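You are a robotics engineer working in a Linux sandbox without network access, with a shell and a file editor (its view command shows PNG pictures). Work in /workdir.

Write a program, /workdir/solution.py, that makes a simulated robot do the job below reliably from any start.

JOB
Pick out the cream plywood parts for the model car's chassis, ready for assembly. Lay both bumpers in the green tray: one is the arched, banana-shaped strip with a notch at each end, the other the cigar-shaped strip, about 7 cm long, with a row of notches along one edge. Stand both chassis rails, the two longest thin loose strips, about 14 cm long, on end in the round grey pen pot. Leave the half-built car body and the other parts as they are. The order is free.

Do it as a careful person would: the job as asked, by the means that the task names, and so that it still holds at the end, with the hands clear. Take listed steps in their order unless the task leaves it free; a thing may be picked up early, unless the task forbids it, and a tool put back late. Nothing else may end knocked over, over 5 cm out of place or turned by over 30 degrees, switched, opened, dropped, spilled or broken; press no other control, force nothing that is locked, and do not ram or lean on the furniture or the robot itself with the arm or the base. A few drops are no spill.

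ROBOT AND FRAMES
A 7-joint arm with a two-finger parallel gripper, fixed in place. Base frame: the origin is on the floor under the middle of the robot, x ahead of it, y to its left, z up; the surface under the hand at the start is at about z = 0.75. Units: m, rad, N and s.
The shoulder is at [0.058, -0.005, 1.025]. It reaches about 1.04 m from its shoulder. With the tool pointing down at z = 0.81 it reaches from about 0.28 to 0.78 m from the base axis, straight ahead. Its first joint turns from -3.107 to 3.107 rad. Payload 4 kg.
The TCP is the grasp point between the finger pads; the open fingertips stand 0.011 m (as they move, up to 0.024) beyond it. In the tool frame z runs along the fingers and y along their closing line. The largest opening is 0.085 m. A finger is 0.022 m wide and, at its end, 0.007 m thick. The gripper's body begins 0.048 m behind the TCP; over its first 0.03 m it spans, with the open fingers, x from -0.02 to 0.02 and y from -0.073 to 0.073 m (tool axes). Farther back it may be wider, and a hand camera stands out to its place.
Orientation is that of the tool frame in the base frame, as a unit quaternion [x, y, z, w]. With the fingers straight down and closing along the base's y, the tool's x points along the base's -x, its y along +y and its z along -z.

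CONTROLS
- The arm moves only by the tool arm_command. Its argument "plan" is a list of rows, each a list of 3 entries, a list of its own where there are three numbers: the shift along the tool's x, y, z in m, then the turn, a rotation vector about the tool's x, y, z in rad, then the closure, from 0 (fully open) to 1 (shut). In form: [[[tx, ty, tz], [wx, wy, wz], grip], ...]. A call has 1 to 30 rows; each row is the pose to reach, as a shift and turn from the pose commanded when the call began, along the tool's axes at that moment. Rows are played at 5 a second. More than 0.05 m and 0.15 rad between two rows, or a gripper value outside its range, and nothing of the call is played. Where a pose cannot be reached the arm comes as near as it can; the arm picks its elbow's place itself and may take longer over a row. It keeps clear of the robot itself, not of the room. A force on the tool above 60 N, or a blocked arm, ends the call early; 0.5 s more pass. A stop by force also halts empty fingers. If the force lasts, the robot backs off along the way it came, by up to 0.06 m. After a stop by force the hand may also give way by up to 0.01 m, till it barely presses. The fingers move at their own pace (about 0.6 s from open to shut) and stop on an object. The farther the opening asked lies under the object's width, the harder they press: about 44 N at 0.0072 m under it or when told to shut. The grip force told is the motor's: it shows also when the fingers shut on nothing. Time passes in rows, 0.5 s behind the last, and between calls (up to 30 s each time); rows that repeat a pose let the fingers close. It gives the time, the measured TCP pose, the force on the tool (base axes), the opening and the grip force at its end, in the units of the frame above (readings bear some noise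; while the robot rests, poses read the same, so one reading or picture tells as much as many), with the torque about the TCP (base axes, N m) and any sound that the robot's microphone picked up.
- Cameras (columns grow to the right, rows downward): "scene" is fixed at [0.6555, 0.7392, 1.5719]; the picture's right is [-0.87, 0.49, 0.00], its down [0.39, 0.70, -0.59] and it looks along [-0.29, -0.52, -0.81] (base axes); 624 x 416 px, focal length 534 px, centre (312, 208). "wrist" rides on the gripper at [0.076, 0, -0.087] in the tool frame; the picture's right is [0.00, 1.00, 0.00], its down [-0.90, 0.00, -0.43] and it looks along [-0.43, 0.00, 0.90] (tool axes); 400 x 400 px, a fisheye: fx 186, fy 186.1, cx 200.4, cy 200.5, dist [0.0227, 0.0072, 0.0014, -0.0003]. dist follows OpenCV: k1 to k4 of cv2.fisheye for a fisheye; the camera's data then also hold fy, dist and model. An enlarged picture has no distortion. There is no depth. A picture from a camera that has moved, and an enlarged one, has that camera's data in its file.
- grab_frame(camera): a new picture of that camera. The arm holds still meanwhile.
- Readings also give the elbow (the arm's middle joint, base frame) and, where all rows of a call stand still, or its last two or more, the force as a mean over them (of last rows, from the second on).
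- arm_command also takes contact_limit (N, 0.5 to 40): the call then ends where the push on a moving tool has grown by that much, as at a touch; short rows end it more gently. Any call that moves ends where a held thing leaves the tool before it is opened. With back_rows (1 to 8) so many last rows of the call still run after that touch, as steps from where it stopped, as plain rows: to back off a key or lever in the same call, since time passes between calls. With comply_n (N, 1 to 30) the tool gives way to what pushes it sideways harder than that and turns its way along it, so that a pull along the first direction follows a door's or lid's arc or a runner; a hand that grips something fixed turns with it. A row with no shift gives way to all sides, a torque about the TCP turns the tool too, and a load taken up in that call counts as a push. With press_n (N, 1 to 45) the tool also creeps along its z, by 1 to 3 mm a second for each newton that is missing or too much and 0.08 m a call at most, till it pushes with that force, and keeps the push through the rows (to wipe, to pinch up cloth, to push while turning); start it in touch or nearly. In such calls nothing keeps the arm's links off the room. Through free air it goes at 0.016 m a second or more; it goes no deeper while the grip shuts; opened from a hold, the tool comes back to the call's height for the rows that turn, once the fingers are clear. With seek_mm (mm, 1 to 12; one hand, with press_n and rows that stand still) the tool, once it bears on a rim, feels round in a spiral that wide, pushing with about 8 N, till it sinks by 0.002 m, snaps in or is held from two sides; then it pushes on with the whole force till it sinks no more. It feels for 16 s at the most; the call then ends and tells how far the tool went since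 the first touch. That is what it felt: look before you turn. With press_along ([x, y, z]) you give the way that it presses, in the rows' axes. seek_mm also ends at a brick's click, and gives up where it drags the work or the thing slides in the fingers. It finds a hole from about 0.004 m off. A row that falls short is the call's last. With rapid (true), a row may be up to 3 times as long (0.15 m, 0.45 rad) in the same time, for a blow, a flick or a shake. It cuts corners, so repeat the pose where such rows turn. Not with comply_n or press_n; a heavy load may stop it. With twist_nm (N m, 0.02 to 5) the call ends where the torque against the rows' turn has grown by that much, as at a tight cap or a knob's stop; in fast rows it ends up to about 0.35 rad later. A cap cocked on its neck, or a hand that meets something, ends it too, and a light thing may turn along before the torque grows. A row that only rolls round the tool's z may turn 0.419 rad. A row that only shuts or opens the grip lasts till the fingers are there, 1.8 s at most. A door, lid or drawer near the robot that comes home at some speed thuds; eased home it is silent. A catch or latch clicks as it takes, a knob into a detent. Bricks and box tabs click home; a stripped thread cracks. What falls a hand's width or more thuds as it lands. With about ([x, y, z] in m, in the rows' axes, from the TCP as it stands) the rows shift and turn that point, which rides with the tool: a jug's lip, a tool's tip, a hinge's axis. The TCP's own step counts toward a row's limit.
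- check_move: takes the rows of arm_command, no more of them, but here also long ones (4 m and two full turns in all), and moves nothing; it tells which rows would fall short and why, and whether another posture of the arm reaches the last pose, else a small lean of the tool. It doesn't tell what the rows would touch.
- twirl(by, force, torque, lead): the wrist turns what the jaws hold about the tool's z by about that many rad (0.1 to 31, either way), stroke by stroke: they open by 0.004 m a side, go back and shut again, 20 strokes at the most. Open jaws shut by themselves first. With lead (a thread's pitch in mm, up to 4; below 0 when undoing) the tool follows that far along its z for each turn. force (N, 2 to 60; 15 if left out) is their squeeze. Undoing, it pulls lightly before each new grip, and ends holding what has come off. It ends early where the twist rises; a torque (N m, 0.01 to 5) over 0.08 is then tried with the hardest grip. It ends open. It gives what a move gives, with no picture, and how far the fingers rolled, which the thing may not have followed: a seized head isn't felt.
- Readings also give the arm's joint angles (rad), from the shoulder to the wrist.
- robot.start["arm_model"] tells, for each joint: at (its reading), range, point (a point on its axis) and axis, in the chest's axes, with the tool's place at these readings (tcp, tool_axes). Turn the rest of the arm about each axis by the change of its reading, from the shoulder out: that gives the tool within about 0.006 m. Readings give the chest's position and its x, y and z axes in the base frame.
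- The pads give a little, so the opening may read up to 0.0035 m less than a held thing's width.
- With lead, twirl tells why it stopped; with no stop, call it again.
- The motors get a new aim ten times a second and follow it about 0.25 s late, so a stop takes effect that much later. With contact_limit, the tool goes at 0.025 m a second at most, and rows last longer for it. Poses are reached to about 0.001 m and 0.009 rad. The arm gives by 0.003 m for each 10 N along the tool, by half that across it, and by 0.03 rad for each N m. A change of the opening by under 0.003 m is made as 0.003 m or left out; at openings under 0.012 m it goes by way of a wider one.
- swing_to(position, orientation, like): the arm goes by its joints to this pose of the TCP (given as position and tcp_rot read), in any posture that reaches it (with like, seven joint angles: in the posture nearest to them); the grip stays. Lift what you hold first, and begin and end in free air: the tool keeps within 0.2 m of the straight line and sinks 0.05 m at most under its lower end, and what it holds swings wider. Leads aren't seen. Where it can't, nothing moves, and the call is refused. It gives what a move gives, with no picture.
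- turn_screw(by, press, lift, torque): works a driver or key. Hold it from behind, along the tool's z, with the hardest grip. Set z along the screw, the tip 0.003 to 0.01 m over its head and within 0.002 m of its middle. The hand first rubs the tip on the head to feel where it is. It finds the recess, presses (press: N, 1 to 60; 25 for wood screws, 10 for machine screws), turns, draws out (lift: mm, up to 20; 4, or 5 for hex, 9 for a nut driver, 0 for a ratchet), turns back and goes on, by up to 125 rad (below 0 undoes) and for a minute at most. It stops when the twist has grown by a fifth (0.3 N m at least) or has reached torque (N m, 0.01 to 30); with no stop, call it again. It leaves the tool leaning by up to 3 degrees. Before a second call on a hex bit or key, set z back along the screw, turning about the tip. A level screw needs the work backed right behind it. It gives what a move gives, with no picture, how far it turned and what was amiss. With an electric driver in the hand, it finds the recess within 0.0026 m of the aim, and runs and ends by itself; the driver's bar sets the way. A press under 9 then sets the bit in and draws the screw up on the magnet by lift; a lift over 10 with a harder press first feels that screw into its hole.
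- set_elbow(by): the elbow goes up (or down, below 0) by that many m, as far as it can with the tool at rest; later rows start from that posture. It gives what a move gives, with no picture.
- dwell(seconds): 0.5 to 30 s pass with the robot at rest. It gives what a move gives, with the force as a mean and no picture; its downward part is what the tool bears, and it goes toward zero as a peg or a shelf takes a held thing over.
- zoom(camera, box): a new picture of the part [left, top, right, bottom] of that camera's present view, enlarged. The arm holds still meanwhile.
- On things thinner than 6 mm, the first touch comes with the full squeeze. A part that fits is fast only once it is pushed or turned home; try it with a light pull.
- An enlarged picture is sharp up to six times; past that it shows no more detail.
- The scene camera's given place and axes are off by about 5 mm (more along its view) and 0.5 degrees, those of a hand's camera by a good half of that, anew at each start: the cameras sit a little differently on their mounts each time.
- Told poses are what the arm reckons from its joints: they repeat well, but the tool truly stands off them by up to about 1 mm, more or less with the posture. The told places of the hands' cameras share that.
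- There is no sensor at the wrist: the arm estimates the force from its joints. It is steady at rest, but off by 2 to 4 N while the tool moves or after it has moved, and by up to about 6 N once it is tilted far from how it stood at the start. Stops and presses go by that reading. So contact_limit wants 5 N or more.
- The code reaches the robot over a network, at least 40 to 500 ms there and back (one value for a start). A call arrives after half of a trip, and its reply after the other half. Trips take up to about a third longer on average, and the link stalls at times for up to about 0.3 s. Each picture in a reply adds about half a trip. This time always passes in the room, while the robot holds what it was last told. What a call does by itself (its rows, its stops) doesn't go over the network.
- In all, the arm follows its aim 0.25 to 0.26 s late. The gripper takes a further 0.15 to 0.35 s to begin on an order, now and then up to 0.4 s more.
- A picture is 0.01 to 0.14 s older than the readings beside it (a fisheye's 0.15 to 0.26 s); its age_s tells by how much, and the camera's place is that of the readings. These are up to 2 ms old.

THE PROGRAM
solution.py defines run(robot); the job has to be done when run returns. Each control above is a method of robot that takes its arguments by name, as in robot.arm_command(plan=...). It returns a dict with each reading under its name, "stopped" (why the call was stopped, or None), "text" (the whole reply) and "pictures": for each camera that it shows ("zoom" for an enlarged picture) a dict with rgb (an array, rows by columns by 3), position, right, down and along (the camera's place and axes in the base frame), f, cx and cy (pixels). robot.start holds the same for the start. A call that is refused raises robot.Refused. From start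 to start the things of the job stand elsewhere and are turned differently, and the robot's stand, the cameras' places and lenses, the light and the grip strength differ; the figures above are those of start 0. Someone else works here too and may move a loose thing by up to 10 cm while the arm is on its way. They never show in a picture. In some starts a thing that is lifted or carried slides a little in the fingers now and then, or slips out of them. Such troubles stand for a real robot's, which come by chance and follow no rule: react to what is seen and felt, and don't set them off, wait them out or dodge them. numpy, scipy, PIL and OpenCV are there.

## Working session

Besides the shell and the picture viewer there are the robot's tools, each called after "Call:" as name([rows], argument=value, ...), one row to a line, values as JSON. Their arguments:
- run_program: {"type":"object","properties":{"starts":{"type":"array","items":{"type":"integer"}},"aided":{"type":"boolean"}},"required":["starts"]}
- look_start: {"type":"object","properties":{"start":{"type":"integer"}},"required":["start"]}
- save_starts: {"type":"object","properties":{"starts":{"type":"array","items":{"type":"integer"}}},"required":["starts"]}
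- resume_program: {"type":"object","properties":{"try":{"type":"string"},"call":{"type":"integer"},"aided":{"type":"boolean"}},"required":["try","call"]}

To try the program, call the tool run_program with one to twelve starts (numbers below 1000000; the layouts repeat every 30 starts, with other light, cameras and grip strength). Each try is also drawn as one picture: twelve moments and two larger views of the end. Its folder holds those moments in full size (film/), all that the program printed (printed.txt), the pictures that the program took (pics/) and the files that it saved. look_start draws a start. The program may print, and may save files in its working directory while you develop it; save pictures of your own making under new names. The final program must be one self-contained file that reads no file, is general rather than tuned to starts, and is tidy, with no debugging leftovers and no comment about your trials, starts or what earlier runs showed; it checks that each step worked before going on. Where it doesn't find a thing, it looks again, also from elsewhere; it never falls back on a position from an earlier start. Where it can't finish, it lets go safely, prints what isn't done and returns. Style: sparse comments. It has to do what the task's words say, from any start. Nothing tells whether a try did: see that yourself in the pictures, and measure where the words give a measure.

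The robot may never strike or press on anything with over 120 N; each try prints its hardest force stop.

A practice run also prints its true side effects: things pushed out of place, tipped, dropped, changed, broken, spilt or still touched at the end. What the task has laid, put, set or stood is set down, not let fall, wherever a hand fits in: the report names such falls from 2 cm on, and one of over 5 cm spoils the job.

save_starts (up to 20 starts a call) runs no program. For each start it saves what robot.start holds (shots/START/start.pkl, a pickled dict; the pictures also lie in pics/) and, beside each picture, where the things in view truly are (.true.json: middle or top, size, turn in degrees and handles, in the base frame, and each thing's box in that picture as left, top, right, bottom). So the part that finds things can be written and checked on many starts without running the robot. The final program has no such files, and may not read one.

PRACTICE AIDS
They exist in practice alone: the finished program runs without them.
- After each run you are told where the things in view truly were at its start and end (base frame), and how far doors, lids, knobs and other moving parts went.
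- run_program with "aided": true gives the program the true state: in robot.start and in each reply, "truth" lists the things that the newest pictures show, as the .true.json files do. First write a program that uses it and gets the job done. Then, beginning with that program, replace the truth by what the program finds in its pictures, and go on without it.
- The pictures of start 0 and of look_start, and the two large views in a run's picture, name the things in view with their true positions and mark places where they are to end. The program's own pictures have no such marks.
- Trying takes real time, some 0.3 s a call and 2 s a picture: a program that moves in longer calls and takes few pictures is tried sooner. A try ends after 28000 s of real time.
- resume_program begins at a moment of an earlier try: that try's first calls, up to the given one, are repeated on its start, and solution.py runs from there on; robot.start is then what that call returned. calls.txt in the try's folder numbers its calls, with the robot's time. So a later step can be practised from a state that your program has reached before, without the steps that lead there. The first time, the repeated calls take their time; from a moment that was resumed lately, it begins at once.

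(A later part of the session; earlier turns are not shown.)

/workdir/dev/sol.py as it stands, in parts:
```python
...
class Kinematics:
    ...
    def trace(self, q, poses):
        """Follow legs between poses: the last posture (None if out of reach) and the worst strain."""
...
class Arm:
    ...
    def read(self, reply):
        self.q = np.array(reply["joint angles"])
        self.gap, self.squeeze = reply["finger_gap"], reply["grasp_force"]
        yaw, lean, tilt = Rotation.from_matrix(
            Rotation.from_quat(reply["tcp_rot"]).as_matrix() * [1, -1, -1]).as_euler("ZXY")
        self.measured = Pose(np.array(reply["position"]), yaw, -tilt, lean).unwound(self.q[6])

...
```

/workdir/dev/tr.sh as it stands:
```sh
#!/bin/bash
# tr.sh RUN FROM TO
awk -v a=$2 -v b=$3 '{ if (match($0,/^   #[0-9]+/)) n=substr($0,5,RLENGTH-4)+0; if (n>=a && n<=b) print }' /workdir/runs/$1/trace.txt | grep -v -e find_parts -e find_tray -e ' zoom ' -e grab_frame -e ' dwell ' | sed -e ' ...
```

```bash
cd /workdir; dev/tr.sh 019_start22 140 260 230 | grep -v find_pot
```

```text
 confirm -> <chassi c=[0.5849, -0.0807, 0.753] yaw=-2.4 pitch=0.0 s=0.870> (0.3s)
   #142 rows=1 t=354.9 p=[0.6307, -0.0838, 0.8061] gap=0.0256 g=0.1 q=[0.17, 1.11, 0.79, 1.02, -0.64, 1.45, -2.69]  
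   #143 rows=6 t=357.1 p=[0.631, -0.0839, 0.78] gap=0.0256 g=0.0 q=[0.17, 1.14, 0.78, 1.04, -0.65, 1.41, -2.68]  
   #144 rows=11 t=359.8 p=[0.6307, -0.0831, 0.7756] gap=0.0256 g=0.4 q=[0.17, 1.15, 0.78, 1.04, -0.65, 1.4, -2.68] STOP 9: the force on the tool changed by as much as was asked; the commanded pos 
 touch -> -0.0002 (0.0s)
   #145 rows=1 t=361.5 p=[0.6311, -0.0831, 0.7764] gap=0.0125 g=17.9 q=[0.17, 1.15, 0.78, 1.04, -0.65, 1.4, -2.68]  
   #146 rows=1 t=362.9 p=[0.6311, -0.0832, 0.7764] gap=0.0125 g=42.7 q=[0.17, 1.15, 0.78, 1.04, -0.65, 1.4, -2.68]  
   #147 rows=4 t=364.6 p=[0.6308, -0.0833, 0.8059] gap=0.0125 g=42.4 q=[0.17, 1.11, 0.79, 1.02, -0.63, 1.45, -2.69]  
 fit_held -> <chassi c=[0.5843, -0.0824, 0.7833] yaw=0.5 pitch=-0.1 s=0.982> (0.6s)
 route -> [<Pose [0.6307, -0.0826, 0.8056] [-182.4, 12.0, 0.0]>, <Pose [0.4878, 0.4152, 0.995] [179.9, -28.6, 0.0]>, <Pose [0.4878, 0.4152, 0.995] [179.9, -28.6, 0.0]>] (0.1s)
   #150 check every row is in reach
   #151 rows=24 t=374.0 p=[0.5801, 0.0948, 0.8736] gap=0.0125 g=42.0 q=[0.3, 0.7, 0.25, 1.44, -0.23, 1.06, -0.9]  
   #152 rows=24 t=379.9 p=[0.5265, 0.2822, 0.9446] gap=0.0125 g=42.3 q=[0.57, 0.82, -0.22, 1.01, 0.37, 1.57, 0.67]  
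   #153 rows=18 t=384.4 p=[0.4892, 0.414, 0.9959] gap=0.0125 g=42.0 q=[0.66, 0.58, -0.53, 1.43, 0.84, 1.08, 1.69]  
 fit_held -> <chassi c=[0.4688, 0.4132, 0.9493] yaw=4.3 pitch=40.4 s=0.967> (1.0s)
   #157 rows=7 t=391.7 p=[0.4159, 0.4135, 1.02] gap=0.0125 g=41.1 q=[1.17, 0.55, -0.3, 1.87, 1.46, 1.27, 0.8]  
   #158 rows=29 t=398.5 p=[0.4169, 0.4133, 0.8777] gap=0.0125 g=41.2 q=[1.22, 0.86, -0.24, 1.94, 1.64, 1.25, 0.41]  
   #159 rows=21 t=402.5 p=[0.4171, 0.4135, 0.8675] gap=0.0125 g=41.0 q=[1.22, 0.88, -0.24, 1.94, 1.65, 1.25, 0.39] STOP 15: the force on the tool changed by as much as was asked; the commanded po 
 touch -> -0.0017 (0.0s)
   #161 rows=11 t=407.1 p=[0.4165, 0.413, 1.0196] gap=0.0125 g=41.4 q=[1.17, 0.55, -0.3, 1.87, 1.46, 1.26, 0.8]  
 stand -> False (0.8s)
 route -> [<Pose [0.4156, 0.4142, 1.0192] [179.9, -64.0, 0.0]>, <Pose [0.6484, 0.4818, 0.9941] [175.1, -28.6, 0.0]>, <Pose [0.6484, 0.4818, 0.9941] [175.1, -28.6, 0.0]>] (0.0s)
   #162 check every row is in reach
   #163 rows=12 t=411.1 p=[0.649, 0.4806, 0.9927] gap=0.0125 g=41.2 q=[0.72, 1.01, -0.48, 0.58, 0.85, 1.36, 2.04]  
 fit_held -> <chassi c=[0.6289, 0.4813, 0.9474] yaw=-0.3 pitch=39.4 s=0.942> (0.6s)
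   #167 rows=2 t=416.9 p=[0.6485, 0.4808, 1.0201] gap=0.0125 g=41.5 q=[0.74, 1.01, -0.48, 0.49, 0.84, 1.43, 2.09]  
   #168 rows=24 t=418.7 p=[0.636, 0.4754, 1.0185] gap=0.0125 g=41.6 q=[0.85, 1.19, -0.42, 0.02, 0.84, 1.73, 2.06]  
   #169 rows=1 t=420.1 p=[0.6376, 0.4704, 1.0201] gap=0.0125 g=41.2 q=[0.83, 1.16, -0.44, 0.08, 0.82, 1.71, 1.96]  
>> chassis rail: the arm fell short
   #170 rows=1 t=421.4 p=[0.6301, 0.4658, 1.0402] gap=0.0125 g=40.8 q=[0.84, 1.15, -0.42, 0.04, 0.81, 1.76, 1.99]  
 route -> [<Pose [0.6296, 0.4645, 1.0401] [157.0, -24.8, -2.8]>, <Pose [0.6297, -0.0811, 0.8061] [-182.4, 10.7, 0.0]>, <Pose [0.6297, -0.0811, 0.8061] [-182.4, 10.7, 0.0]>] (0.1s)
   #171 rows=24 t=422.9 p=[0.6288, 0.46, 1.0385] gap=0.0125 g=41.4 q=[0.84, 1.15, -0.41, 0.04, 0.81, 1.77, 1.94]  
   #172 rows=24 t=424.1 p=[0.6299, 0.4603, 1.0369] gap=0.0125 g=41.0 q=[0.84, 1.16, -0.41, 0.02, 0.81, 1.78, 1.94]  
   #173 rows=14 t=427.9 p=[0.5474, 0.4648, 0.9385] gap=0.0125 g=40.9 q=[0.85, 0.75, -0.15, 1.22, 0.6, 0.96, 0.17]  
>> while backing off: the arm fell short
   #174 rows=2 t=429.3 p=[0.5475, 0.4647, 0.9589] gap=0.0125 g=40.6 q=[0.85, 0.74, -0.16, 1.19, 0.59, 1.0, 0.2]  
 route -> [<Pose [0.5474, 0.4648, 0.9585] [80.1, 5.2, -27.2]>, <Pose [0.6297, -0.0811, 0.8061] [-182.4, 10.7, 0.0]>, <Pose [0.6297, -0.0811, 0.8061] [-182.4, 10.7, 0.0]>] (0.1s)
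   #175 rows=24 t=435.2 p=[0.5876, 0.1977, 0.8838] gap=0.0125 g=41.3 q=[0.57, 0.89, 0.25, 1.05, 0.01, 1.4, -1.23]  
   #176 rows=24 t=440.9 p=[0.6289, -0.0813, 0.805] gap=0.0125 g=41.3 q=[0.15, 1.06, 0.69, 1.08, -0.56, 1.37, -2.71]  
   #177 rows=1 t=442.1 p=[0.6289, -0.0809, 0.8054] gap=0.0125 g=41.3 q=[0.15, 1.06, 0.69, 1.08, -0.56, 1.37, -2.71]  
   #178 rows=5 t=444.0 p=[0.629, -0.0809, 0.7847] gap=0.0125 g=41.2 q=[0.15, 1.09, 0.68, 1.09, -0.57, 1.33, -2.7]  
   #179 rows=21 t=447.7 p=[0.6293, -0.0806, 0.7767] gap=0.0125 g=40.7 q=[0.15, 1.1, 0.68, 1.09, -0.58, 1.32, -2.7] STOP 14: the force on the tool changed by as much as was asked; the commanded po 
 touch -> 0.0006 (0.0s)
   #180 rows=1 t=449.2 p=[0.6293, -0.0807, 0.7766] gap=0.0209 g=0.0 q=[0.15, 1.1, 0.68, 1.09, -0.58, 1.32, -2.7]  
   #181 rows=7 t=451.6 p=[0.6286, -0.081, 0.9549] gap=0.0209 g=0.0 q=[0.12, 0.92, 0.72, 0.85, -0.49, 1.7, -2.78]  
   #182 rows=3 t=453.2 p=[0.6287, -0.0814, 1.005] gap=0.0209 g=0.1 q=[0.08, 0.9, 0.72, 0.71, -0.49, 1.84, -2.81]  
   #183 swing_to rows=0 t=462.4 p=[0.5542, -0.0709, 1.0053] gap=0.0209 g=0.1 q=[-0.14, 0.48, 0.02, 1.35, -0.01, 1.3, 0.03]  
   #184 rows=2 t=463.8 p=[0.5541, -0.0711, 0.9554] gap=0.0209 g=0.2 q=[-0.14, 0.52, 0.02, 1.45, -0.02, 1.16, 0.03]  
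 find -> [<chassi c=[0.5895, -0.0821, 0.753] yaw=1.5 pitch=0.0 s=0.842>, view] (10.0s)
   #188 check every row is in reach
 choose_grasp -> Grasp(along=0.0445, facing=-1, tilt=(0.20943951023931956)) (0.4s)
   #189 rows=1 t=479.2 p=[0.5539, -0.0711, 0.9555] gap=0.0248 g=0.0 q=[-0.14, 0.52, 0.02, 1.45, -0.02, 1.16, 0.03]  
   #190 rows=24 t=485.0 p=[0.6191, -0.0788, 0.9553] gap=0.0248 g=0.0 q=[0.18, 0.82, 0.62, 1.02, -0.31, 1.52, -2.19]  
   #191 rows=8 t=487.5 p=[0.6353, -0.0811, 0.8854] gap=0.0248 g=0.1 q=[0.12, 1.0, 0.68, 0.91, -0.48, 1.58, -2.72]  
   #193 rows=4 t=490.5 p=[0.6353, -0.0811, 0.8052] gap=0.0248 g=0.1 q=[0.13, 1.09, 0.66, 1.0, -0.52, 1.41, -2.69]  
 confirm -> <chassi c=[0.5834, -0.0806, 0.753] yaw=1.4 pitch=0.0 s=0.837> (0.3s)
   #196 rows=1 t=494.3 p=[0.6298, -0.079, 0.8054] gap=0.0248 g=0.1 q=[0.14, 1.07, 0.66, 1.04, -0.52, 1.4, -2.68]  
   #197 rows=6 t=496.5 p=[0.6294, -0.0792, 0.7804] gap=0.0248 g=0.1 q=[0.14, 1.1, 0.65, 1.05, -0.53, 1.35, -2.68]  
   #198 rows=11 t=499.4 p=[0.6295, -0.0792, 0.7758] gap=0.0248 g=0.0 q=[0.14, 1.11, 0.65, 1.05, -0.53, 1.34, -2.68] STOP 10: the force on the tool changed by as much as was asked; the commanded po 
 touch -> -0.0000 (0.0s)
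   #199 rows=1 t=501.2 p=[0.6298, -0.0793, 0.7762] gap=0.0127 g=16.8 q=[0.14, 1.11, 0.65, 1.05, -0.53, 1.34, -2.68]  
   #200 rows=1 t=502.8 p=[0.6295, -0.0797, 0.7762] gap=0.0127 g=41.9 q=[0.14, 1.11, 0.65, 1.06, -0.53, 1.34, -2.68]  
   #201 rows=4 t=504.5 p=[0.6294, -0.0794, 0.806] gap=0.0127 g=42.4 q=[0.14, 1.07, 0.66, 1.03, -0.51, 1.4, -2.69]  
 fit_held -> <chassi c=[0.5835, -0.0811, 0.7839] yaw=4.4 pitch=-0.9 s=0.969> (0.9s)
 route -> [<Pose [0.6292, -0.0794, 0.8058] [-178.6, 12.0, 0.0]>, <Pose [0.6187, 0.5501, 0.9938] [-109.9, -28.6, 0.0]>, <Pose [0.6187, 0.5501, 0.9938] [-109.9, -28.6, 0.0]>] (0.1s)
   #204 check every row is in reach
   #205 rows=24 t=514.4 p=[0.6207, 0.4571, 0.965] gap=0.0127 g=42.4 q=[0.78, 0.82, 0.39, 0.98, -0.53, 1.07, -2.46]  
   #206 rows=5 t=516.3 p=[0.6187, 0.5497, 0.9941] gap=0.0127 g=41.8 q=[0.77, 0.94, 0.32, 0.67, -0.57, 1.17, -2.43]  
 fit_held -> <chassi c=[0.6119, 0.5306, 0.9478] yaw=74.0 pitch=39.8 s=0.978> (0.9s)
   #210 rows=2 t=522.4 p=[0.6185, 0.5499, 1.0209] gap=0.0127 g=42.0 q=[0.76, 0.94, 0.33, 0.58, -0.56, 1.24, -2.47]  
   #211 rows=24 t=524.8 p=[0.6047, 0.534, 1.0195] gap=0.0127 g=42.0 q=[0.64, 1.16, 0.25, 0.05, -0.6, 1.67, -2.24]  
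   #212 rows=3 t=527.4 p=[0.5999, 0.5366, 1.0205] gap=0.0127 g=42.4 q=[0.65, 1.16, 0.36, 0.03, -0.69, 1.69, -2.16]  
>> chassis rail: the arm fell short
   #213 rows=1 t=528.7 p=[0.5916, 0.5297, 1.0405] gap=0.0127 g=41.8 q=[0.68, 1.07, 0.37, 0.19, -0.68, 1.64, -2.11]  
 route -> [<Pose [0.5924, 0.5299, 1.0405] [-82.7, -23.6, 2.9]>, <Pose [0.6283, -0.0793, 0.8061] [-178.6, 11.3, 0.0]>, <Pose [0.6283, -0.0793, 0.8061] [-178.6, 11.3, 0.0]>] (0.1s)
   #214 rows=24 t=534.7 p=[0.6239, 0.0117, 0.839] gap=0.0125 g=41.8 q=[0.39, 0.96, 0.77, 1.23, -0.58, 1.29, -2.51]  
   #215 rows=5 t=536.7 p=[0.6291, -0.0791, 0.8041] gap=0.0125 g=42.2 q=[0.19, 1.09, 0.78, 1.06, -0.62, 1.41, -2.62]  
   #216 rows=5 t=538.6 p=[0.6289, -0.079, 0.7843] gap=0.0125 g=41.9 q=[0.19, 1.12, 0.77, 1.07, -0.63, 1.38, -2.62]  
   #217 rows=21 t=542.0 p=[0.6288, -0.0788, 0.7762] gap=0.0127 g=42.3 q=[0.19, 1.13, 0.77, 1.08, -0.64, 1.36, -2.62] STOP 12: the force on the tool changed by as much as was asked; the commanded po 
 touch -> 0.0001 (0.0s)
   #218 rows=1 t=543.4 p=[0.6297, -0.0785, 0.7761] gap=0.0211 g=0.1 q=[0.19, 1.13, 0.77, 1.07, -0.64, 1.37, -2.62]  
   #219 rows=7 t=545.7 p=[0.6302, -0.0794, 0.9552] gap=0.0211 g=0.0 q=[0.14, 0.95, 0.81, 0.83, -0.55, 1.74, -2.69]  
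   #220 rows=3 t=547.3 p=[0.6295, -0.0791, 1.0051] gap=0.0211 g=0.0 q=[0.11, 0.92, 0.8, 0.69, -0.54, 1.87, -2.73]  
   #221 swing_to rows=0 t=556.3 p=[0.5533, -0.0697, 1.0055] gap=0.0211 g=0.0 q=[-0.12, 0.48, 0.04, 1.35, -0.02, 1.31, 0.03]  
   #222 rows=2 t=557.6 p=[0.5536, -0.0701, 0.9547] gap=0.0211 g=0.0 q=[-0.12, 0.52, 0.04, 1.46, -0.02, 1.17, 0.03]  
 find -> [<chassi c=[0.5901, -0.0818, 0.753] yaw=4.9 pitch=0.0 s=0.810>, view] (6.9s)
   #226 check every row is in reach
 choose_grasp -> Grasp(along=0.0445, facing=-1, tilt=(0.20943951023931956)) (2.0s)
   #227 rows=1 t=571.6 p=[0.5535, -0.0701, 0.9552] gap=0.0252 g=0.1 q=[-0.12, 0.52, 0.04, 1.46, -0.02, 1.17, 0.03]  
   #228 rows=24 t=577.3 p=[0.6194, -0.0765, 0.9552] gap=0.0252 g=0.1 q=[0.18, 0.82, 0.6, 1.02, -0.29, 1.52, -2.16]  
   #229 rows=8 t=579.9 p=[0.6357, -0.0778, 0.8858] gap=0.0252 g=0.0 q=[0.13, 0.99, 0.66, 0.92, -0.46, 1.57, -2.67]  
   #231 rows=4 t=583.0 p=[0.6358, -0.0779, 0.8059] gap=0.0252 g=0.0 q=[0.14, 1.08, 0.64, 1.01, -0.49, 1.4, -2.65]  
 confirm -> <chassi c=[0.5838, -0.0805, 0.753] yaw=4.9 pitch=0.0 s=0.811> (0.3s)
   #234 rows=1 t=586.8 p=[0.6289, -0.0767, 0.8059] gap=0.0252 g=0.0 q=[0.15, 1.06, 0.64, 1.05, -0.49, 1.38, -2.64]  
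   #235 rows=6 t=589.0 p=[0.6295, -0.0764, 0.7807] gap=0.0252 g=0.1 q=[0.15, 1.1, 0.63, 1.06, -0.5, 1.34, -2.64]  
   #236 rows=11 t=591.6 p=[0.6294, -0.0767, 0.7759] gap=0.0252 g=0.5 q=[0.15, 1.1, 0.63, 1.06, -0.5, 1.33, -2.64] STOP 9: the force on the tool changed by as much as was asked; the commanded pos 
 touch -> 0.0001 (0.0s)
   #237 rows=1 t=593.1 p=[0.6296, -0.0768, 0.7764] gap=0.0127 g=17.3 q=[0.15, 1.1, 0.63, 1.06, -0.51, 1.33, -2.64]  
   #238 rows=1 t=595.2 p=[0.6297, -0.0768, 0.7764] gap=0.0125 g=42.2 q=[0.15, 1.1, 0.63, 1.06, -0.51, 1.33, -2.64]  
   #239 rows=4 t=597.0 p=[0.6295, -0.0769, 0.8064] gap=0.0125 g=42.3 q=[0.15, 1.06, 0.64, 1.05, -0.49, 1.38, -2.64]  
 fit_held -> <chassi c=[0.583, -0.0809, 0.7836] yaw=7.9 pitch=-0.2 s=0.947> (0.5s)
 route -> [<Pose [0.6294, -0.0766, 0.8059] [-175.1, 12.0, 0.0]>, <Pose [0.6189, 0.5499, 0.9945] [-109.9, -28.6, 0.0]>, <Pose [0.6189, 0.5499, 0.9945] [-109.9, -28.6, 0.0]>] (0.1s)
   #242 check every row is in reach
   #243 rows=24 t=606.3 p=[0.6202, 0.4568, 0.9657] gap=0.0125 g=41.7 q=[0.77, 0.82, 0.38, 0.97, -0.53, 1.07, -2.46]  
   #244 rows=5 t=608.2 p=[0.6194, 0.5498, 0.9938] gap=0.0125 g=42.2 q=[0.77, 0.94, 0.3, 0.67, -0.57, 1.16, -2.43]  
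 fit_held -> <chassi c=[0.6126, 0.5311, 0.9475] yaw=73.6 pitch=40.4 s=0.970> (0.9s)
   #248 rows=2 t=614.2 p=[0.6189, 0.5498, 1.0206] gap=0.0125 g=42.0 q=[0.76, 0.94, 0.31, 0.59, -0.56, 1.24, -2.47]  
   #249 rows=24 t=616.6 p=[0.6041, 0.5337, 1.02] gap=0.0125 g=41.8 q=[0.64, 1.17, 0.26, 0.04, -0.61, 1.68, -2.25]  
   #250 rows=3 t=619.3 p=[0.5999, 0.5362, 1.0201] gap=0.0125 g=41.5 q=[0.65, 1.16, 0.38, 0.04, -0.71, 1.69, -2.16]  
>> chassis rail: the arm fell short
   #251 rows=1 t=620.6 p=[0.5921, 0.5292, 1.0406] gap=0.0125 g=42.1 q=[0.68, 1.08, 0.4, 0.16, -0.72, 1.66, -2.12]  
 route -> [<Pose [0.5924, 0.5295, 1.0401] [-82.6, -23.6, 2.8]>, <Pose [0.6287, -0.0767, 0.8062] [-175.1, 11.8, 0.0]>, <Pose [0.6287, -0.0767, 0.8062] [-175.1, 11.8, 0.0]>] (0.1s)
   #252 rows=24 t=626.6 p=[0.6228, 0.0139, 0.8397] gap=0.0125 g=42.2 q=[0.4, 0.96, 0.76, 1.22, -0.57, 1.29, -2.47]  
   #253 rows=5 t=628.5 p=[0.6286, -0.0765, 0.8048] gap=0.0125 g=42.2 q=[0.21, 1.1, 0.8, 1.06, -0.63, 1.42, -2.56]  
   #254 rows=5 t=630.5 p=[0.6292, -0.0766, 0.7851] gap=0.0125 g=42.6 q=[0.2, 1.13, 0.79, 1.07, -0.64, 1.38, -2.56]  
   #255 rows=21 t=634.3 p=[0.6289, -0.0765, 0.7761] gap=0.0125 g=41.8 q=[0.2, 1.14, 0.78, 1.08, -0.64, 1.37, -2.56] STOP 14: the force on the tool changed by as much as was asked; the commanded po 
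 touch -> -0.0001 (0.0s)
   #256 rows=1 t=635.9 p=[0.629, -0.0765, 0.7761] gap=0.0211 g=0.1 q=[0.2, 1.14, 0.78, 1.08, -0.64, 1.37, -2.56]  
   #257 rows=7 t=638.2 p=[0.6287, -0.0764, 0.9554] gap=0.0211 g=0.1 q=[0.17, 0.95, 0.83, 0.84, -0.55, 1.74, -2.63]  
   #258 rows=3 t=639.8 p=[0.6291, -0.0765, 1.0052] gap=0.0211 g=0.1 q=[0.12, 0.92, 0.82, 0.69, -0.54, 1.87, -2.67]  
   #259 swing_to rows=0 t=648.6 p=[0.5536, -0.0676, 1.0052] gap=0.0211 g=0.0 q=[-0.13, 0.48, 0.01, 1.36, -0.0, 1.3, 0.02]  
   #260 rows=2 t=650.0 p=[0.5533, -0.0675, 0.9553] gap=0.0211 g=0.0 q=[-0.13, 0.52, 0.01, 1.46, -0.0, 1.16, 0.02]  
```

```bash
cd /workdir; ls runs; for d in runs/00[3-9]* runs/01[0-2]*; do echo "== $d"; head -c 600 $d/printed.txt; echo; grep -n -i "tilts\b.*=\|tilt *=" $d/solution.py | head -5; done 2>/dev/null | cut -c1-220 | head -150
```

```text
003_start0
004_start0
005_start0
006_start0
007_start0
008_start0
009_start0
010_start0
011_start0
012_start1
012_start14
012_start15
012_start25
012_start3
012_start8
013_start0
014_start1
014_start25
014_start3
015_start25
016_start0
016_start14
016_start15
016_start25
016_start8
017_start15
018_start2
019_start19
019_start20
019_start21
019_start22
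019_start26
019_start5
019_start7
019_start9
== runs/003_start0
[{'name': 'front bumper', 'centre': [0.577, 0.403, 0.751], 'size': [0.071, 0.016, 0.003], 'yaw': 33.0, 'tilt': 0, 'foot_top_z': [0.75, 0.753]}, {'name': 'rear bumper', 'centre': [0.571, 0.444, 0.751], 'size': [0.063, 0.0
9:def tool_rot(yaw,tilt=0.0):
== runs/004_start0
ik (np.float64(0.9617188150846261), array([ 0.36396254,  0.42314777,  0.00847256,  2.08494435, -1.87932032,
        0.59983546, -2.22780705]), np.float64(1.358609433666863e-05))
swing t 14.6 stop None p [0.5198, 0.3498, 0.9801] F [0.9, 0.9, 0.4] gap 0.0851 0.0 q [0.333, 0.426, -0.031, 2.086, -1.887, 0.59, -2.204] []
ik (np.float64(0.7845057169788263), array([ 0.45696177,  0.42254199,  0.13176467,  2.0863617 ,  1.27262876,
       -0.64903867, -0.68704983]), np.float64(1.6426667011202498e-05))
swing t 24.7 stop None p [0.52, 0.3501, 0.9801] F [2.0, 0.0, -1.8] gap 0.0851 0.1 q [0.419, 0.422, 0.07
9:def tool_rot(yaw,tilt=0.0):
== runs/005_start0
   #1 grab_frame {'camera': 'scene'}
 find_pot -> [[0.4955, 0.4196], 2.3053] (0.3s)
 find_tray -> Tray(centre=array([0.6546692 , 0.21552472]), yaw=np.float64(0.7134093169054567), score=np.float64(0.9528334786399303)) (0.1s)
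   #2 zoom {'camera': 'scene', 'box': [1, 100, 375, 349]}
 find_parts -> [<chassi c=[0.5329, 0.2701, 0.7546] yaw=63.5 pitch=0.0 s=0.968>, <chassi c=[0.8198, 0.1686, 0.7513] yaw=-53.1 pitch=0.0 s=0.572>, <chassi c=[0.88, 0.1896, 0.752] yaw=36.8 pitch=0.0 s=0.538>] (3.2s)
 find_parts -> [<cigar- c=[0.5478, 0.2977, 0.7498] yaw=63.5 pitch=0.0 s=0.742>, <cigar- c=[0.5152, 0.2347
634:        yaw, lean, tilt = Rotation.from_matrix(
740:        tilts = [(30, 0), (20, 0.3), (38, 0.5), (10, 1.2)]
744:        tilts = [(a, abs(a) / 25) for a in (0, 5, -5, 10, -10, 18, -18, 28, -28)]
792:    tilt = -np.arctan2(way[0], way[2]) + RAIL_LEAN
== runs/006_start0
[('front bumper', [0.577, 0.403, 0.751], 33.0, 0, [0.75, 0.753]), ('rear bumper', [0.571, 0.444, 0.751], -4.0, 0, [0.75, 0.753])]
shut 59.9 [0.5842, 0.4097, 0.7773] [1.0, 1.4, 4.1] 0.0 34.0 None
[('front bumper', [0.582, 0.399, 0.751], 44.0, 0, [0.75, 0.753]), ('rear bumper', [0.571, 0.444, 0.751], -4.0, 0, [0.75, 0.753])]
up 61.2 [0.5844, 0.4091, 0.7885] [2.5, 1.3, -3.0] 0.0 35.5 stopped in row 2: the held thing left the tool; the commanded pose is now the measured one
[('front bumper', [0.582, 0.398, 0.751], 44.0, 0, [0.75, 0.753]), ('rear bumper', [0.571, 0.444, 0.751], -4.0, 0, [0.75, 0.75
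634:        yaw, lean, tilt = Rotation.from_matrix(
740:        tilts = [(30, 0), (20, 0.3), (38, 0.5), (10, 1.2)]
744:        tilts = [(a, abs(a) / 25) for a in (0, 5, -5, 10, -10, 18, -18, 28, -28)]
792:    tilt = -np.arctan2(way[0], way[2]) + RAIL_LEAN
== runs/007_start0
to 0.0145 59.7 [0.5842, 0.4091, 0.7767] [0.3, 0.1, 1.8] 0.0145 0.4 None
to 0.011 61.0 [0.5845, 0.4091, 0.7776] [0.3, 0.8, 2.9] 0.0103 0.0 None
to 0.0 66.7 [0.5845, 0.4091, 0.7774] [2.0, 1.4, 3.5] 0.0 11.3 None
up 67.8 [0.5851, 0.4094, 0.7888] [2.4, -0.2, -1.7] 0.0005 2.0 stopped in row 2: the held thing left the tool; the commanded pose is now the measured one

634:        yaw, lean, tilt = Rotation.from_matrix(
740:        tilts = [(30, 0), (20, 0.3), (38, 0.5), (10, 1.2)]
744:        tilts = [(a, abs(a) / 25) for a in (0, 5, -5, 10, -10, 18, -18, 28, -28)]
792:    tilt = -np.arctan2(way[0], way[2]) + RAIL_LEAN
== runs/008_start0
empty -5 0 touch -0.0001635159661619312 | z=0.7748 Fz=-0.4 gap=0.0237 g=0.1 | z=0.7748 Fz=-0.4 gap=0.0237 g=0.1 | z=0.7751 Fz=-1.1 gap=0.0136 g=0.1
part 0 0 touch -0.00019649724287829073 | z=0.7739 Fz=-0.1 gap=0.0244 g=0.2 | z=0.7739 Fz=-0.1 gap=0.0244 g=0.2 | z=0.7742 Fz=-2.0 gap=0.0163 g=16.9
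part 5 0 touch -0.0003635159661620202 | z=0.7746 Fz=0.6 gap=0.0248 g=0.2 | z=0.7746 Fz=0.6 gap=0.0248 g=0.2 | z=0.7750 Fz=1.2 gap=0.0163 g=16.2
part 10 0 touch -0.000140547259560031 | z=0.7755 Fz=0.5 gap=0.0248 g=0.3 | z=0.7755 Fz=0.5 gap=0.0248 g=0.3 | z=0.7759 Fz=1.3 gap=0.0163 g=16.4
part -10 0 touch
634:        yaw, lean, tilt = Rotation.from_matrix(
740:        tilts = [(30, 0), (20, 0.3), (38, 0.5), (10, 1.2)]
744:        tilts = [(a, abs(a) / 25) for a in (0, 5, -5, 10, -10, 18, -18, 28, -28)]
792:    tilt = -np.arctan2(way[0], way[2]) + RAIL_LEAN
== runs/009_start0
cigar- tilt 0 along 0.0 lean 0 w 0.0166 | dz=-0.2 Fz=0.3 gap=0.0237 g=0.1 | dz=0.1 Fz=0.0 gap=0.0163 g=17.3 | dz=0.1 Fz=0.0 gap=0.0163 g=44.2
moved 0.0163
cigar- tilt -5 along 0 lean 0 w 0.0166 | dz=0.0 Fz=-0.7 gap=0.0253 g=0.1 | dz=2.3 Fz=2.6 gap=0.012 g=2.2 | 
cigar- tilt -3 along 0 lean 0 w 0.0166 | dz=-0.2 Fz=0.0 gap=0.0244 g=0.0 | dz=2.8 Fz=-0.7 gap=0.0147 g=0.1 | 
cigar- tilt -7 along 0 lean 0 w 0.0166 | dz=-0.4 Fz=2.1 gap=0.0248 g=0.0 | dz=0.0 Fz=1.7 gap=0.0161 g=17.2 | dz=0.0 Fz=1.9 gap=0.0161 g=43.9
cigar- tilt -5 along -0.008 lean 0 w 0.0166 | dz=0.7 Fz=3.3 gap=0.0248 g=0.3 | dz=2.2 
634:        yaw, lean, tilt = Rotation.from_matrix(
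740:        tilts = [(30, 0), (20, 0.3), (38, 0.5), (10, 1.2)]
744:        tilts = [(a, abs(a) / 25) for a in (0, 5, -5, 10, -10, 18, -18, 28, -28)]
792:    tilt = -np.arctan2(way[0], way[2]) + RAIL_LEAN
== runs/010_start0
cigar- tilt 0 along 0.0 lean 0 w 0.0166 | dz=-0.2 Fz=0.3 gap=0.0237 g=0.1 | dz=0.1 Fz=0.0 gap=0.0163 g=17.3 | dz=0.1 Fz=0.0 gap=0.0163 g=44.2
moved 0.0163
cigar- tilt -1 along 0 lean 0 w 0.0166 | dz=-0.3 Fz=1.1 gap=0.0253 g=0.1 | dz=0.1 Fz=-0.8 gap=0.0163 g=16.8 | dz=0.1 Fz=-0.9 gap=0.0163 g=43.7
cigar- tilt 1 along 0 lean 0 w 0.0166 | dz=0.5 Fz=-0.4 gap=0.0253 g=0.1 | dz=0.3 Fz=-0.3 gap=0.0163 g=16.3 | dz=0.3 Fz=-0.3 gap=0.0163 g=43.5
cigar- tilt 3 along 0 lean 0 w 0.0166 | dz=-0.3 Fz=-0.4 gap=0.0253 g=0.1 | dz=-0.2 Fz=-0.4 gap=0.0163 g=16.7 | dz=-0.0 Fz=-0.1 gap=0.0163 g=44.1
cigar- tilt 0 a
634:        yaw, lean, tilt = Rotation.from_matrix(
740:        tilts = [(30, 0), (20, 0.3), (38, 0.5), (10, 1.2)]
744:        tilts = [(a, abs(a) / 25) for a in (0, 5, -5, 10, -10, 18, -18, 28, -28)]
792:    tilt = -np.arctan2(way[0], way[2]) + RAIL_LEAN
== runs/011_start0
   #1 grab_frame {'camera': 'scene'}
 find_pot -> [[0.4955, 0.4196], 2.3049] (0.6s)
 find_tray -> Tray(centre=array([0.6546692 , 0.21552472]), yaw=np.float64(0.7134093169054567), score=np.float64(0.9525719267654752)) (0.2s)
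   #2 zoom {'camera': 'scene', 'box': [1, 100, 375, 349]}
 find_parts -> [<chassi c=[0.5329, 0.2701, 0.7546] yaw=63.5 pitch=0.0 s=0.968>, <chassi c=[0.8198, 0.1686, 0.7513] yaw=-53.1 pitch=0.0 s=0.572>, <chassi c=[0.88, 0.1896, 0.752] yaw=36.8 pitch=0.0 s=0.538>] (4.2s)
 find_parts -> [<cigar- c=[0.5478, 0.2977, 0.7498] yaw=63.5 pitch=0.0 s=0.742>, <cigar- c=[0.5152, 0.2347
690:        yaw, lean, tilt = Rotation.from_matrix(
819:        tilts = [(30, 0), (20, 0.3), (38, 0.5), (12, 1.2)]
823:        tilts = [(sign * a, cost) for a, cost in ((14, 0), (21, 0.3), (29, 0.7)) for sign in (1, -1)]
874:    tilt = RAIL_LEAN - np.arctan2(way[0], way[2])
891:    hover, lookout = goal.shifted(POT_HOVER * UP), replace(goal, tilt=max(goal.tilt, -0.5))
== runs/012_start1
#1 Traceback (most recent call last):
  File "solution.py", line 1446, in run
    try: _plain_run(spy)
         ~~~~~~~~~~^^^^^
  File "solution.py", line 1398, in run
    Job(robot).run()
    ~~~~~~~~~~~~~~^^
  File "solution.py", line 1380, in run
    self.bench.survey()
    ~~~~~~~~~~~~~~~~~^^
  File "solution.py", line 1011, in survey
    ground = ground[whole.sees(ground)]
                    ~~~~~~~~~~^^^^^^^^
  File "solution.py", line 270, in sees
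    return seen & (self.sample(self.hidden, points) == 0)
                   ~~~~~~~~~~~^^^^^^^^^^^^^^^^^^^^^
  File "solution.py", line 258
701:        yaw, lean, tilt = Rotation.from_matrix(
836:        tilts = [(30, 0), (20, 0.3), (38, 0.5), (12, 1.2)]
840:        tilts = [(sign * a, cost) for a, cost in ((21, 0), (14, 0.1), (29, 0.4), (9, 0.8)) for sign in (1, -1)]
892:    tilt = RAIL_LEAN - np.arctan2(way[0], way[2])
909:    hover, lookout = goal.shifted(POT_HOVER * UP), replace(goal, tilt=max(goal.tilt, -0.5))
== runs/012_start14
#1 Traceback (most recent call last):
  File "solution.py", line 1446, in run
    try: _plain_run(spy)
         ~~~~~~~~~~^^^^^
  File "solution.py", line 1398, in run
    Job(robot).run()
    ~~~~~~~~~~~~~~^^
  File "solution.py", line 1380, in run
    self.bench.survey()
    ~~~~~~~~~~~~~~~~~^^
  File "solution.py", line 1011, in survey
    ground = ground[whole.sees(ground)]
                    ~~~~~~~~~~^^^^^^^^
  File "solution.py", line 270, in sees
    return seen & (self.sample(self.hidden, points) == 0)
                   ~~~~~~~~~~~^^^^^^^^^^^^^^^^^^^^^
  File "solution.py", line 258
701:        yaw, lean, tilt = Rotation.from_matrix(
836:        tilts = [(30, 0), (20, 0.3), (38, 0.5), (12, 1.2)]
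840:        tilts = [(sign * a, cost) for a, cost in ((21, 0), (14, 0.1), (29, 0.4), (9, 0.8)) for sign in (1, -1)]
892:    tilt = RAIL_LEAN - np.arctan2(way[0], way[2])
909:    hover, lookout = goal.shifted(POT_HOVER * UP), replace(goal, tilt=max(goal.tilt, -0.5))
== runs/012_start15
#1 Traceback (most recent call last):
  File "solution.py", line 1446, in run
    try: _plain_run(spy)
         ~~~~~~~~~~^^^^^
  File "solution.py", line 1398, in run
    Job(robot).run()
    ~~~~~~~~~~~~~~^^
  File "solution.py", line 1380, in run
    self.bench.survey()
    ~~~~~~~~~~~~~~~~~^^
  File "solution.py", line 1011, in survey
    ground = ground[whole.sees(ground)]
                    ~~~~~~~~~~^^^^^^^^
  File "solution.py", line 270, in sees
    return seen & (self.sample(self.hidden, points) == 0)
                   ~~~~~~~~~~~^^^^^^^^^^^^^^^^^^^^^
  File "solution.py", line 258
```

```bash
cd /workdir; cat > dev/t17.py <<'EOF'
# grasp outcomes over all traces
import re,glob,numpy as np
for f in sorted(glob.glob('/workdir/runs/01[3-9]*/trace.txt')+glob.glob('/workdir/runs/0[2-9]*/trace.txt')):
    L=open(f).read().split('\n'); shape=None; cur=None; out=[]
    for l in L:
        m=re.match(r' find -> \[<(\w+)',l)
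        if m: shape=m.group(1)
        m=re.match(r' choose_grasp -> Grasp\(along=([-\d.]+), facing=([-\d]+), tilt=(?:np.float64\()?([-\d.e]+)',l)
        if m:
            cur=[shape,float(m.group(1)),int(m.group(2)),round(np.degrees(float(m.group(3)))),'']; out.append(cur)
        m=re.match(r' fit_held -> .*pitch=([-\d.]+) s=([\d.]+)',l)
        if m and cur and not cur[4]: cur[4]='pitch '+m.group(1)+' s'+m.group(2)
        if l.startswith('>>') and cur and ':' in l: cur[4]+=' | '+l.split(':',1)[1]
    for c in out:
        if c[0]!='chassi': print(f.split('/')[3],*c)
EOF
python dev/t17.py | sort -k2,2 -k3,3n
```

```text
018_start2 banana -0.012 -1 -14  |  it is not where it was
018_start2 banana -0.012 1 14 pitch 8.7 s0.814
016_start0 banana -0.004 1 -9 pitch 0.1 s0.820
019_start7 banana 0.0 -1 14 pitch -26.5 s0.738
019_start7 banana 0.0 1 21  |  it is not where it was
019_start9 banana 0.0 -1 14 pitch -1.5 s0.834
014_start3 banana 0.008 -1 14 pitch -1.1 s0.878
019_start20 banana 0.008 -1 14 pitch -0.3 s0.934
014_start1 banana 0.012 1 9 pitch 8.7 s0.762
014_start25 banana 0.012 1 9 pitch -0.6 s0.701
016_start14 banana 0.012 -1 -9 pitch 49.1 s0.455
016_start15 banana 0.012 -1 -9 pitch -0.6 s0.974
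016_start25 banana 0.012 1 9 pitch -0.7 s0.811
016_start8 banana 0.012 1 9 pitch -2.1 s0.734
018_start2 banana 0.012 -1 9 pitch -0.2 s0.992 |  DELIBERATE DROP
019_start19 banana 0.012 -1 -9 pitch -0.5 s0.918
019_start21 banana 0.012 -1 9 pitch -1.8 s0.986
019_start22 banana 0.012 -1 -9 pitch 1.7 s0.677
019_start26 banana 0.012 1 14 pitch 9.8 s0.796
019_start26 banana 0.012 1 9  |  the part slipped out of the fingers
019_start5 banana 0.012 1 9 pitch -1.6 s0.660
019_start7 banana 0.012 -1 9  |  the part slipped out of the fingers
019_start26 cigar -0.021 1 29  |  the fingers missed it
016_start8 cigar -0.004 1 14 pitch -0.1 s0.999
014_start1 cigar 0.0 1 21 pitch 0.0 s1.000
014_start25 cigar 0.0 1 21 pitch -0.2 s1.000
014_start3 cigar 0.0 1 14 pitch 0.1 s1.000
016_start0 cigar 0.0 1 -9 pitch -0.2 s0.999
016_start14 cigar 0.0 1 21 pitch -0.0 s1.000
016_start15 cigar 0.0 1 21 pitch -0.4 s0.999
016_start25 cigar 0.0 1 21 pitch 0.0 s1.000
018_start2 cigar 0.0 1 21  |  it is not where it was
018_start2 cigar 0.0 1 21 pitch 0.2 s1.000 |  DELIBERATE DROP
019_start19 cigar 0.0 1 14 pitch -0.1 s1.000
019_start20 cigar 0.0 1 14 pitch 0.1 s1.000
019_start21 cigar 0.0 1 21 pitch -0.1 s1.000
019_start22 cigar 0.0 1 21 pitch -0.0 s0.999
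019_start26 cigar 0.0 -1 -14 pitch 0.1 s1.000 |  the part slipped out of the fingers
019_start5 cigar 0.0 1 21 pitch -0.1 s1.000
019_start7 cigar 0.0 1 21 pitch -0.0 s0.999
019_start9 cigar 0.0 1 14 pitch -0.2 s1.000
```

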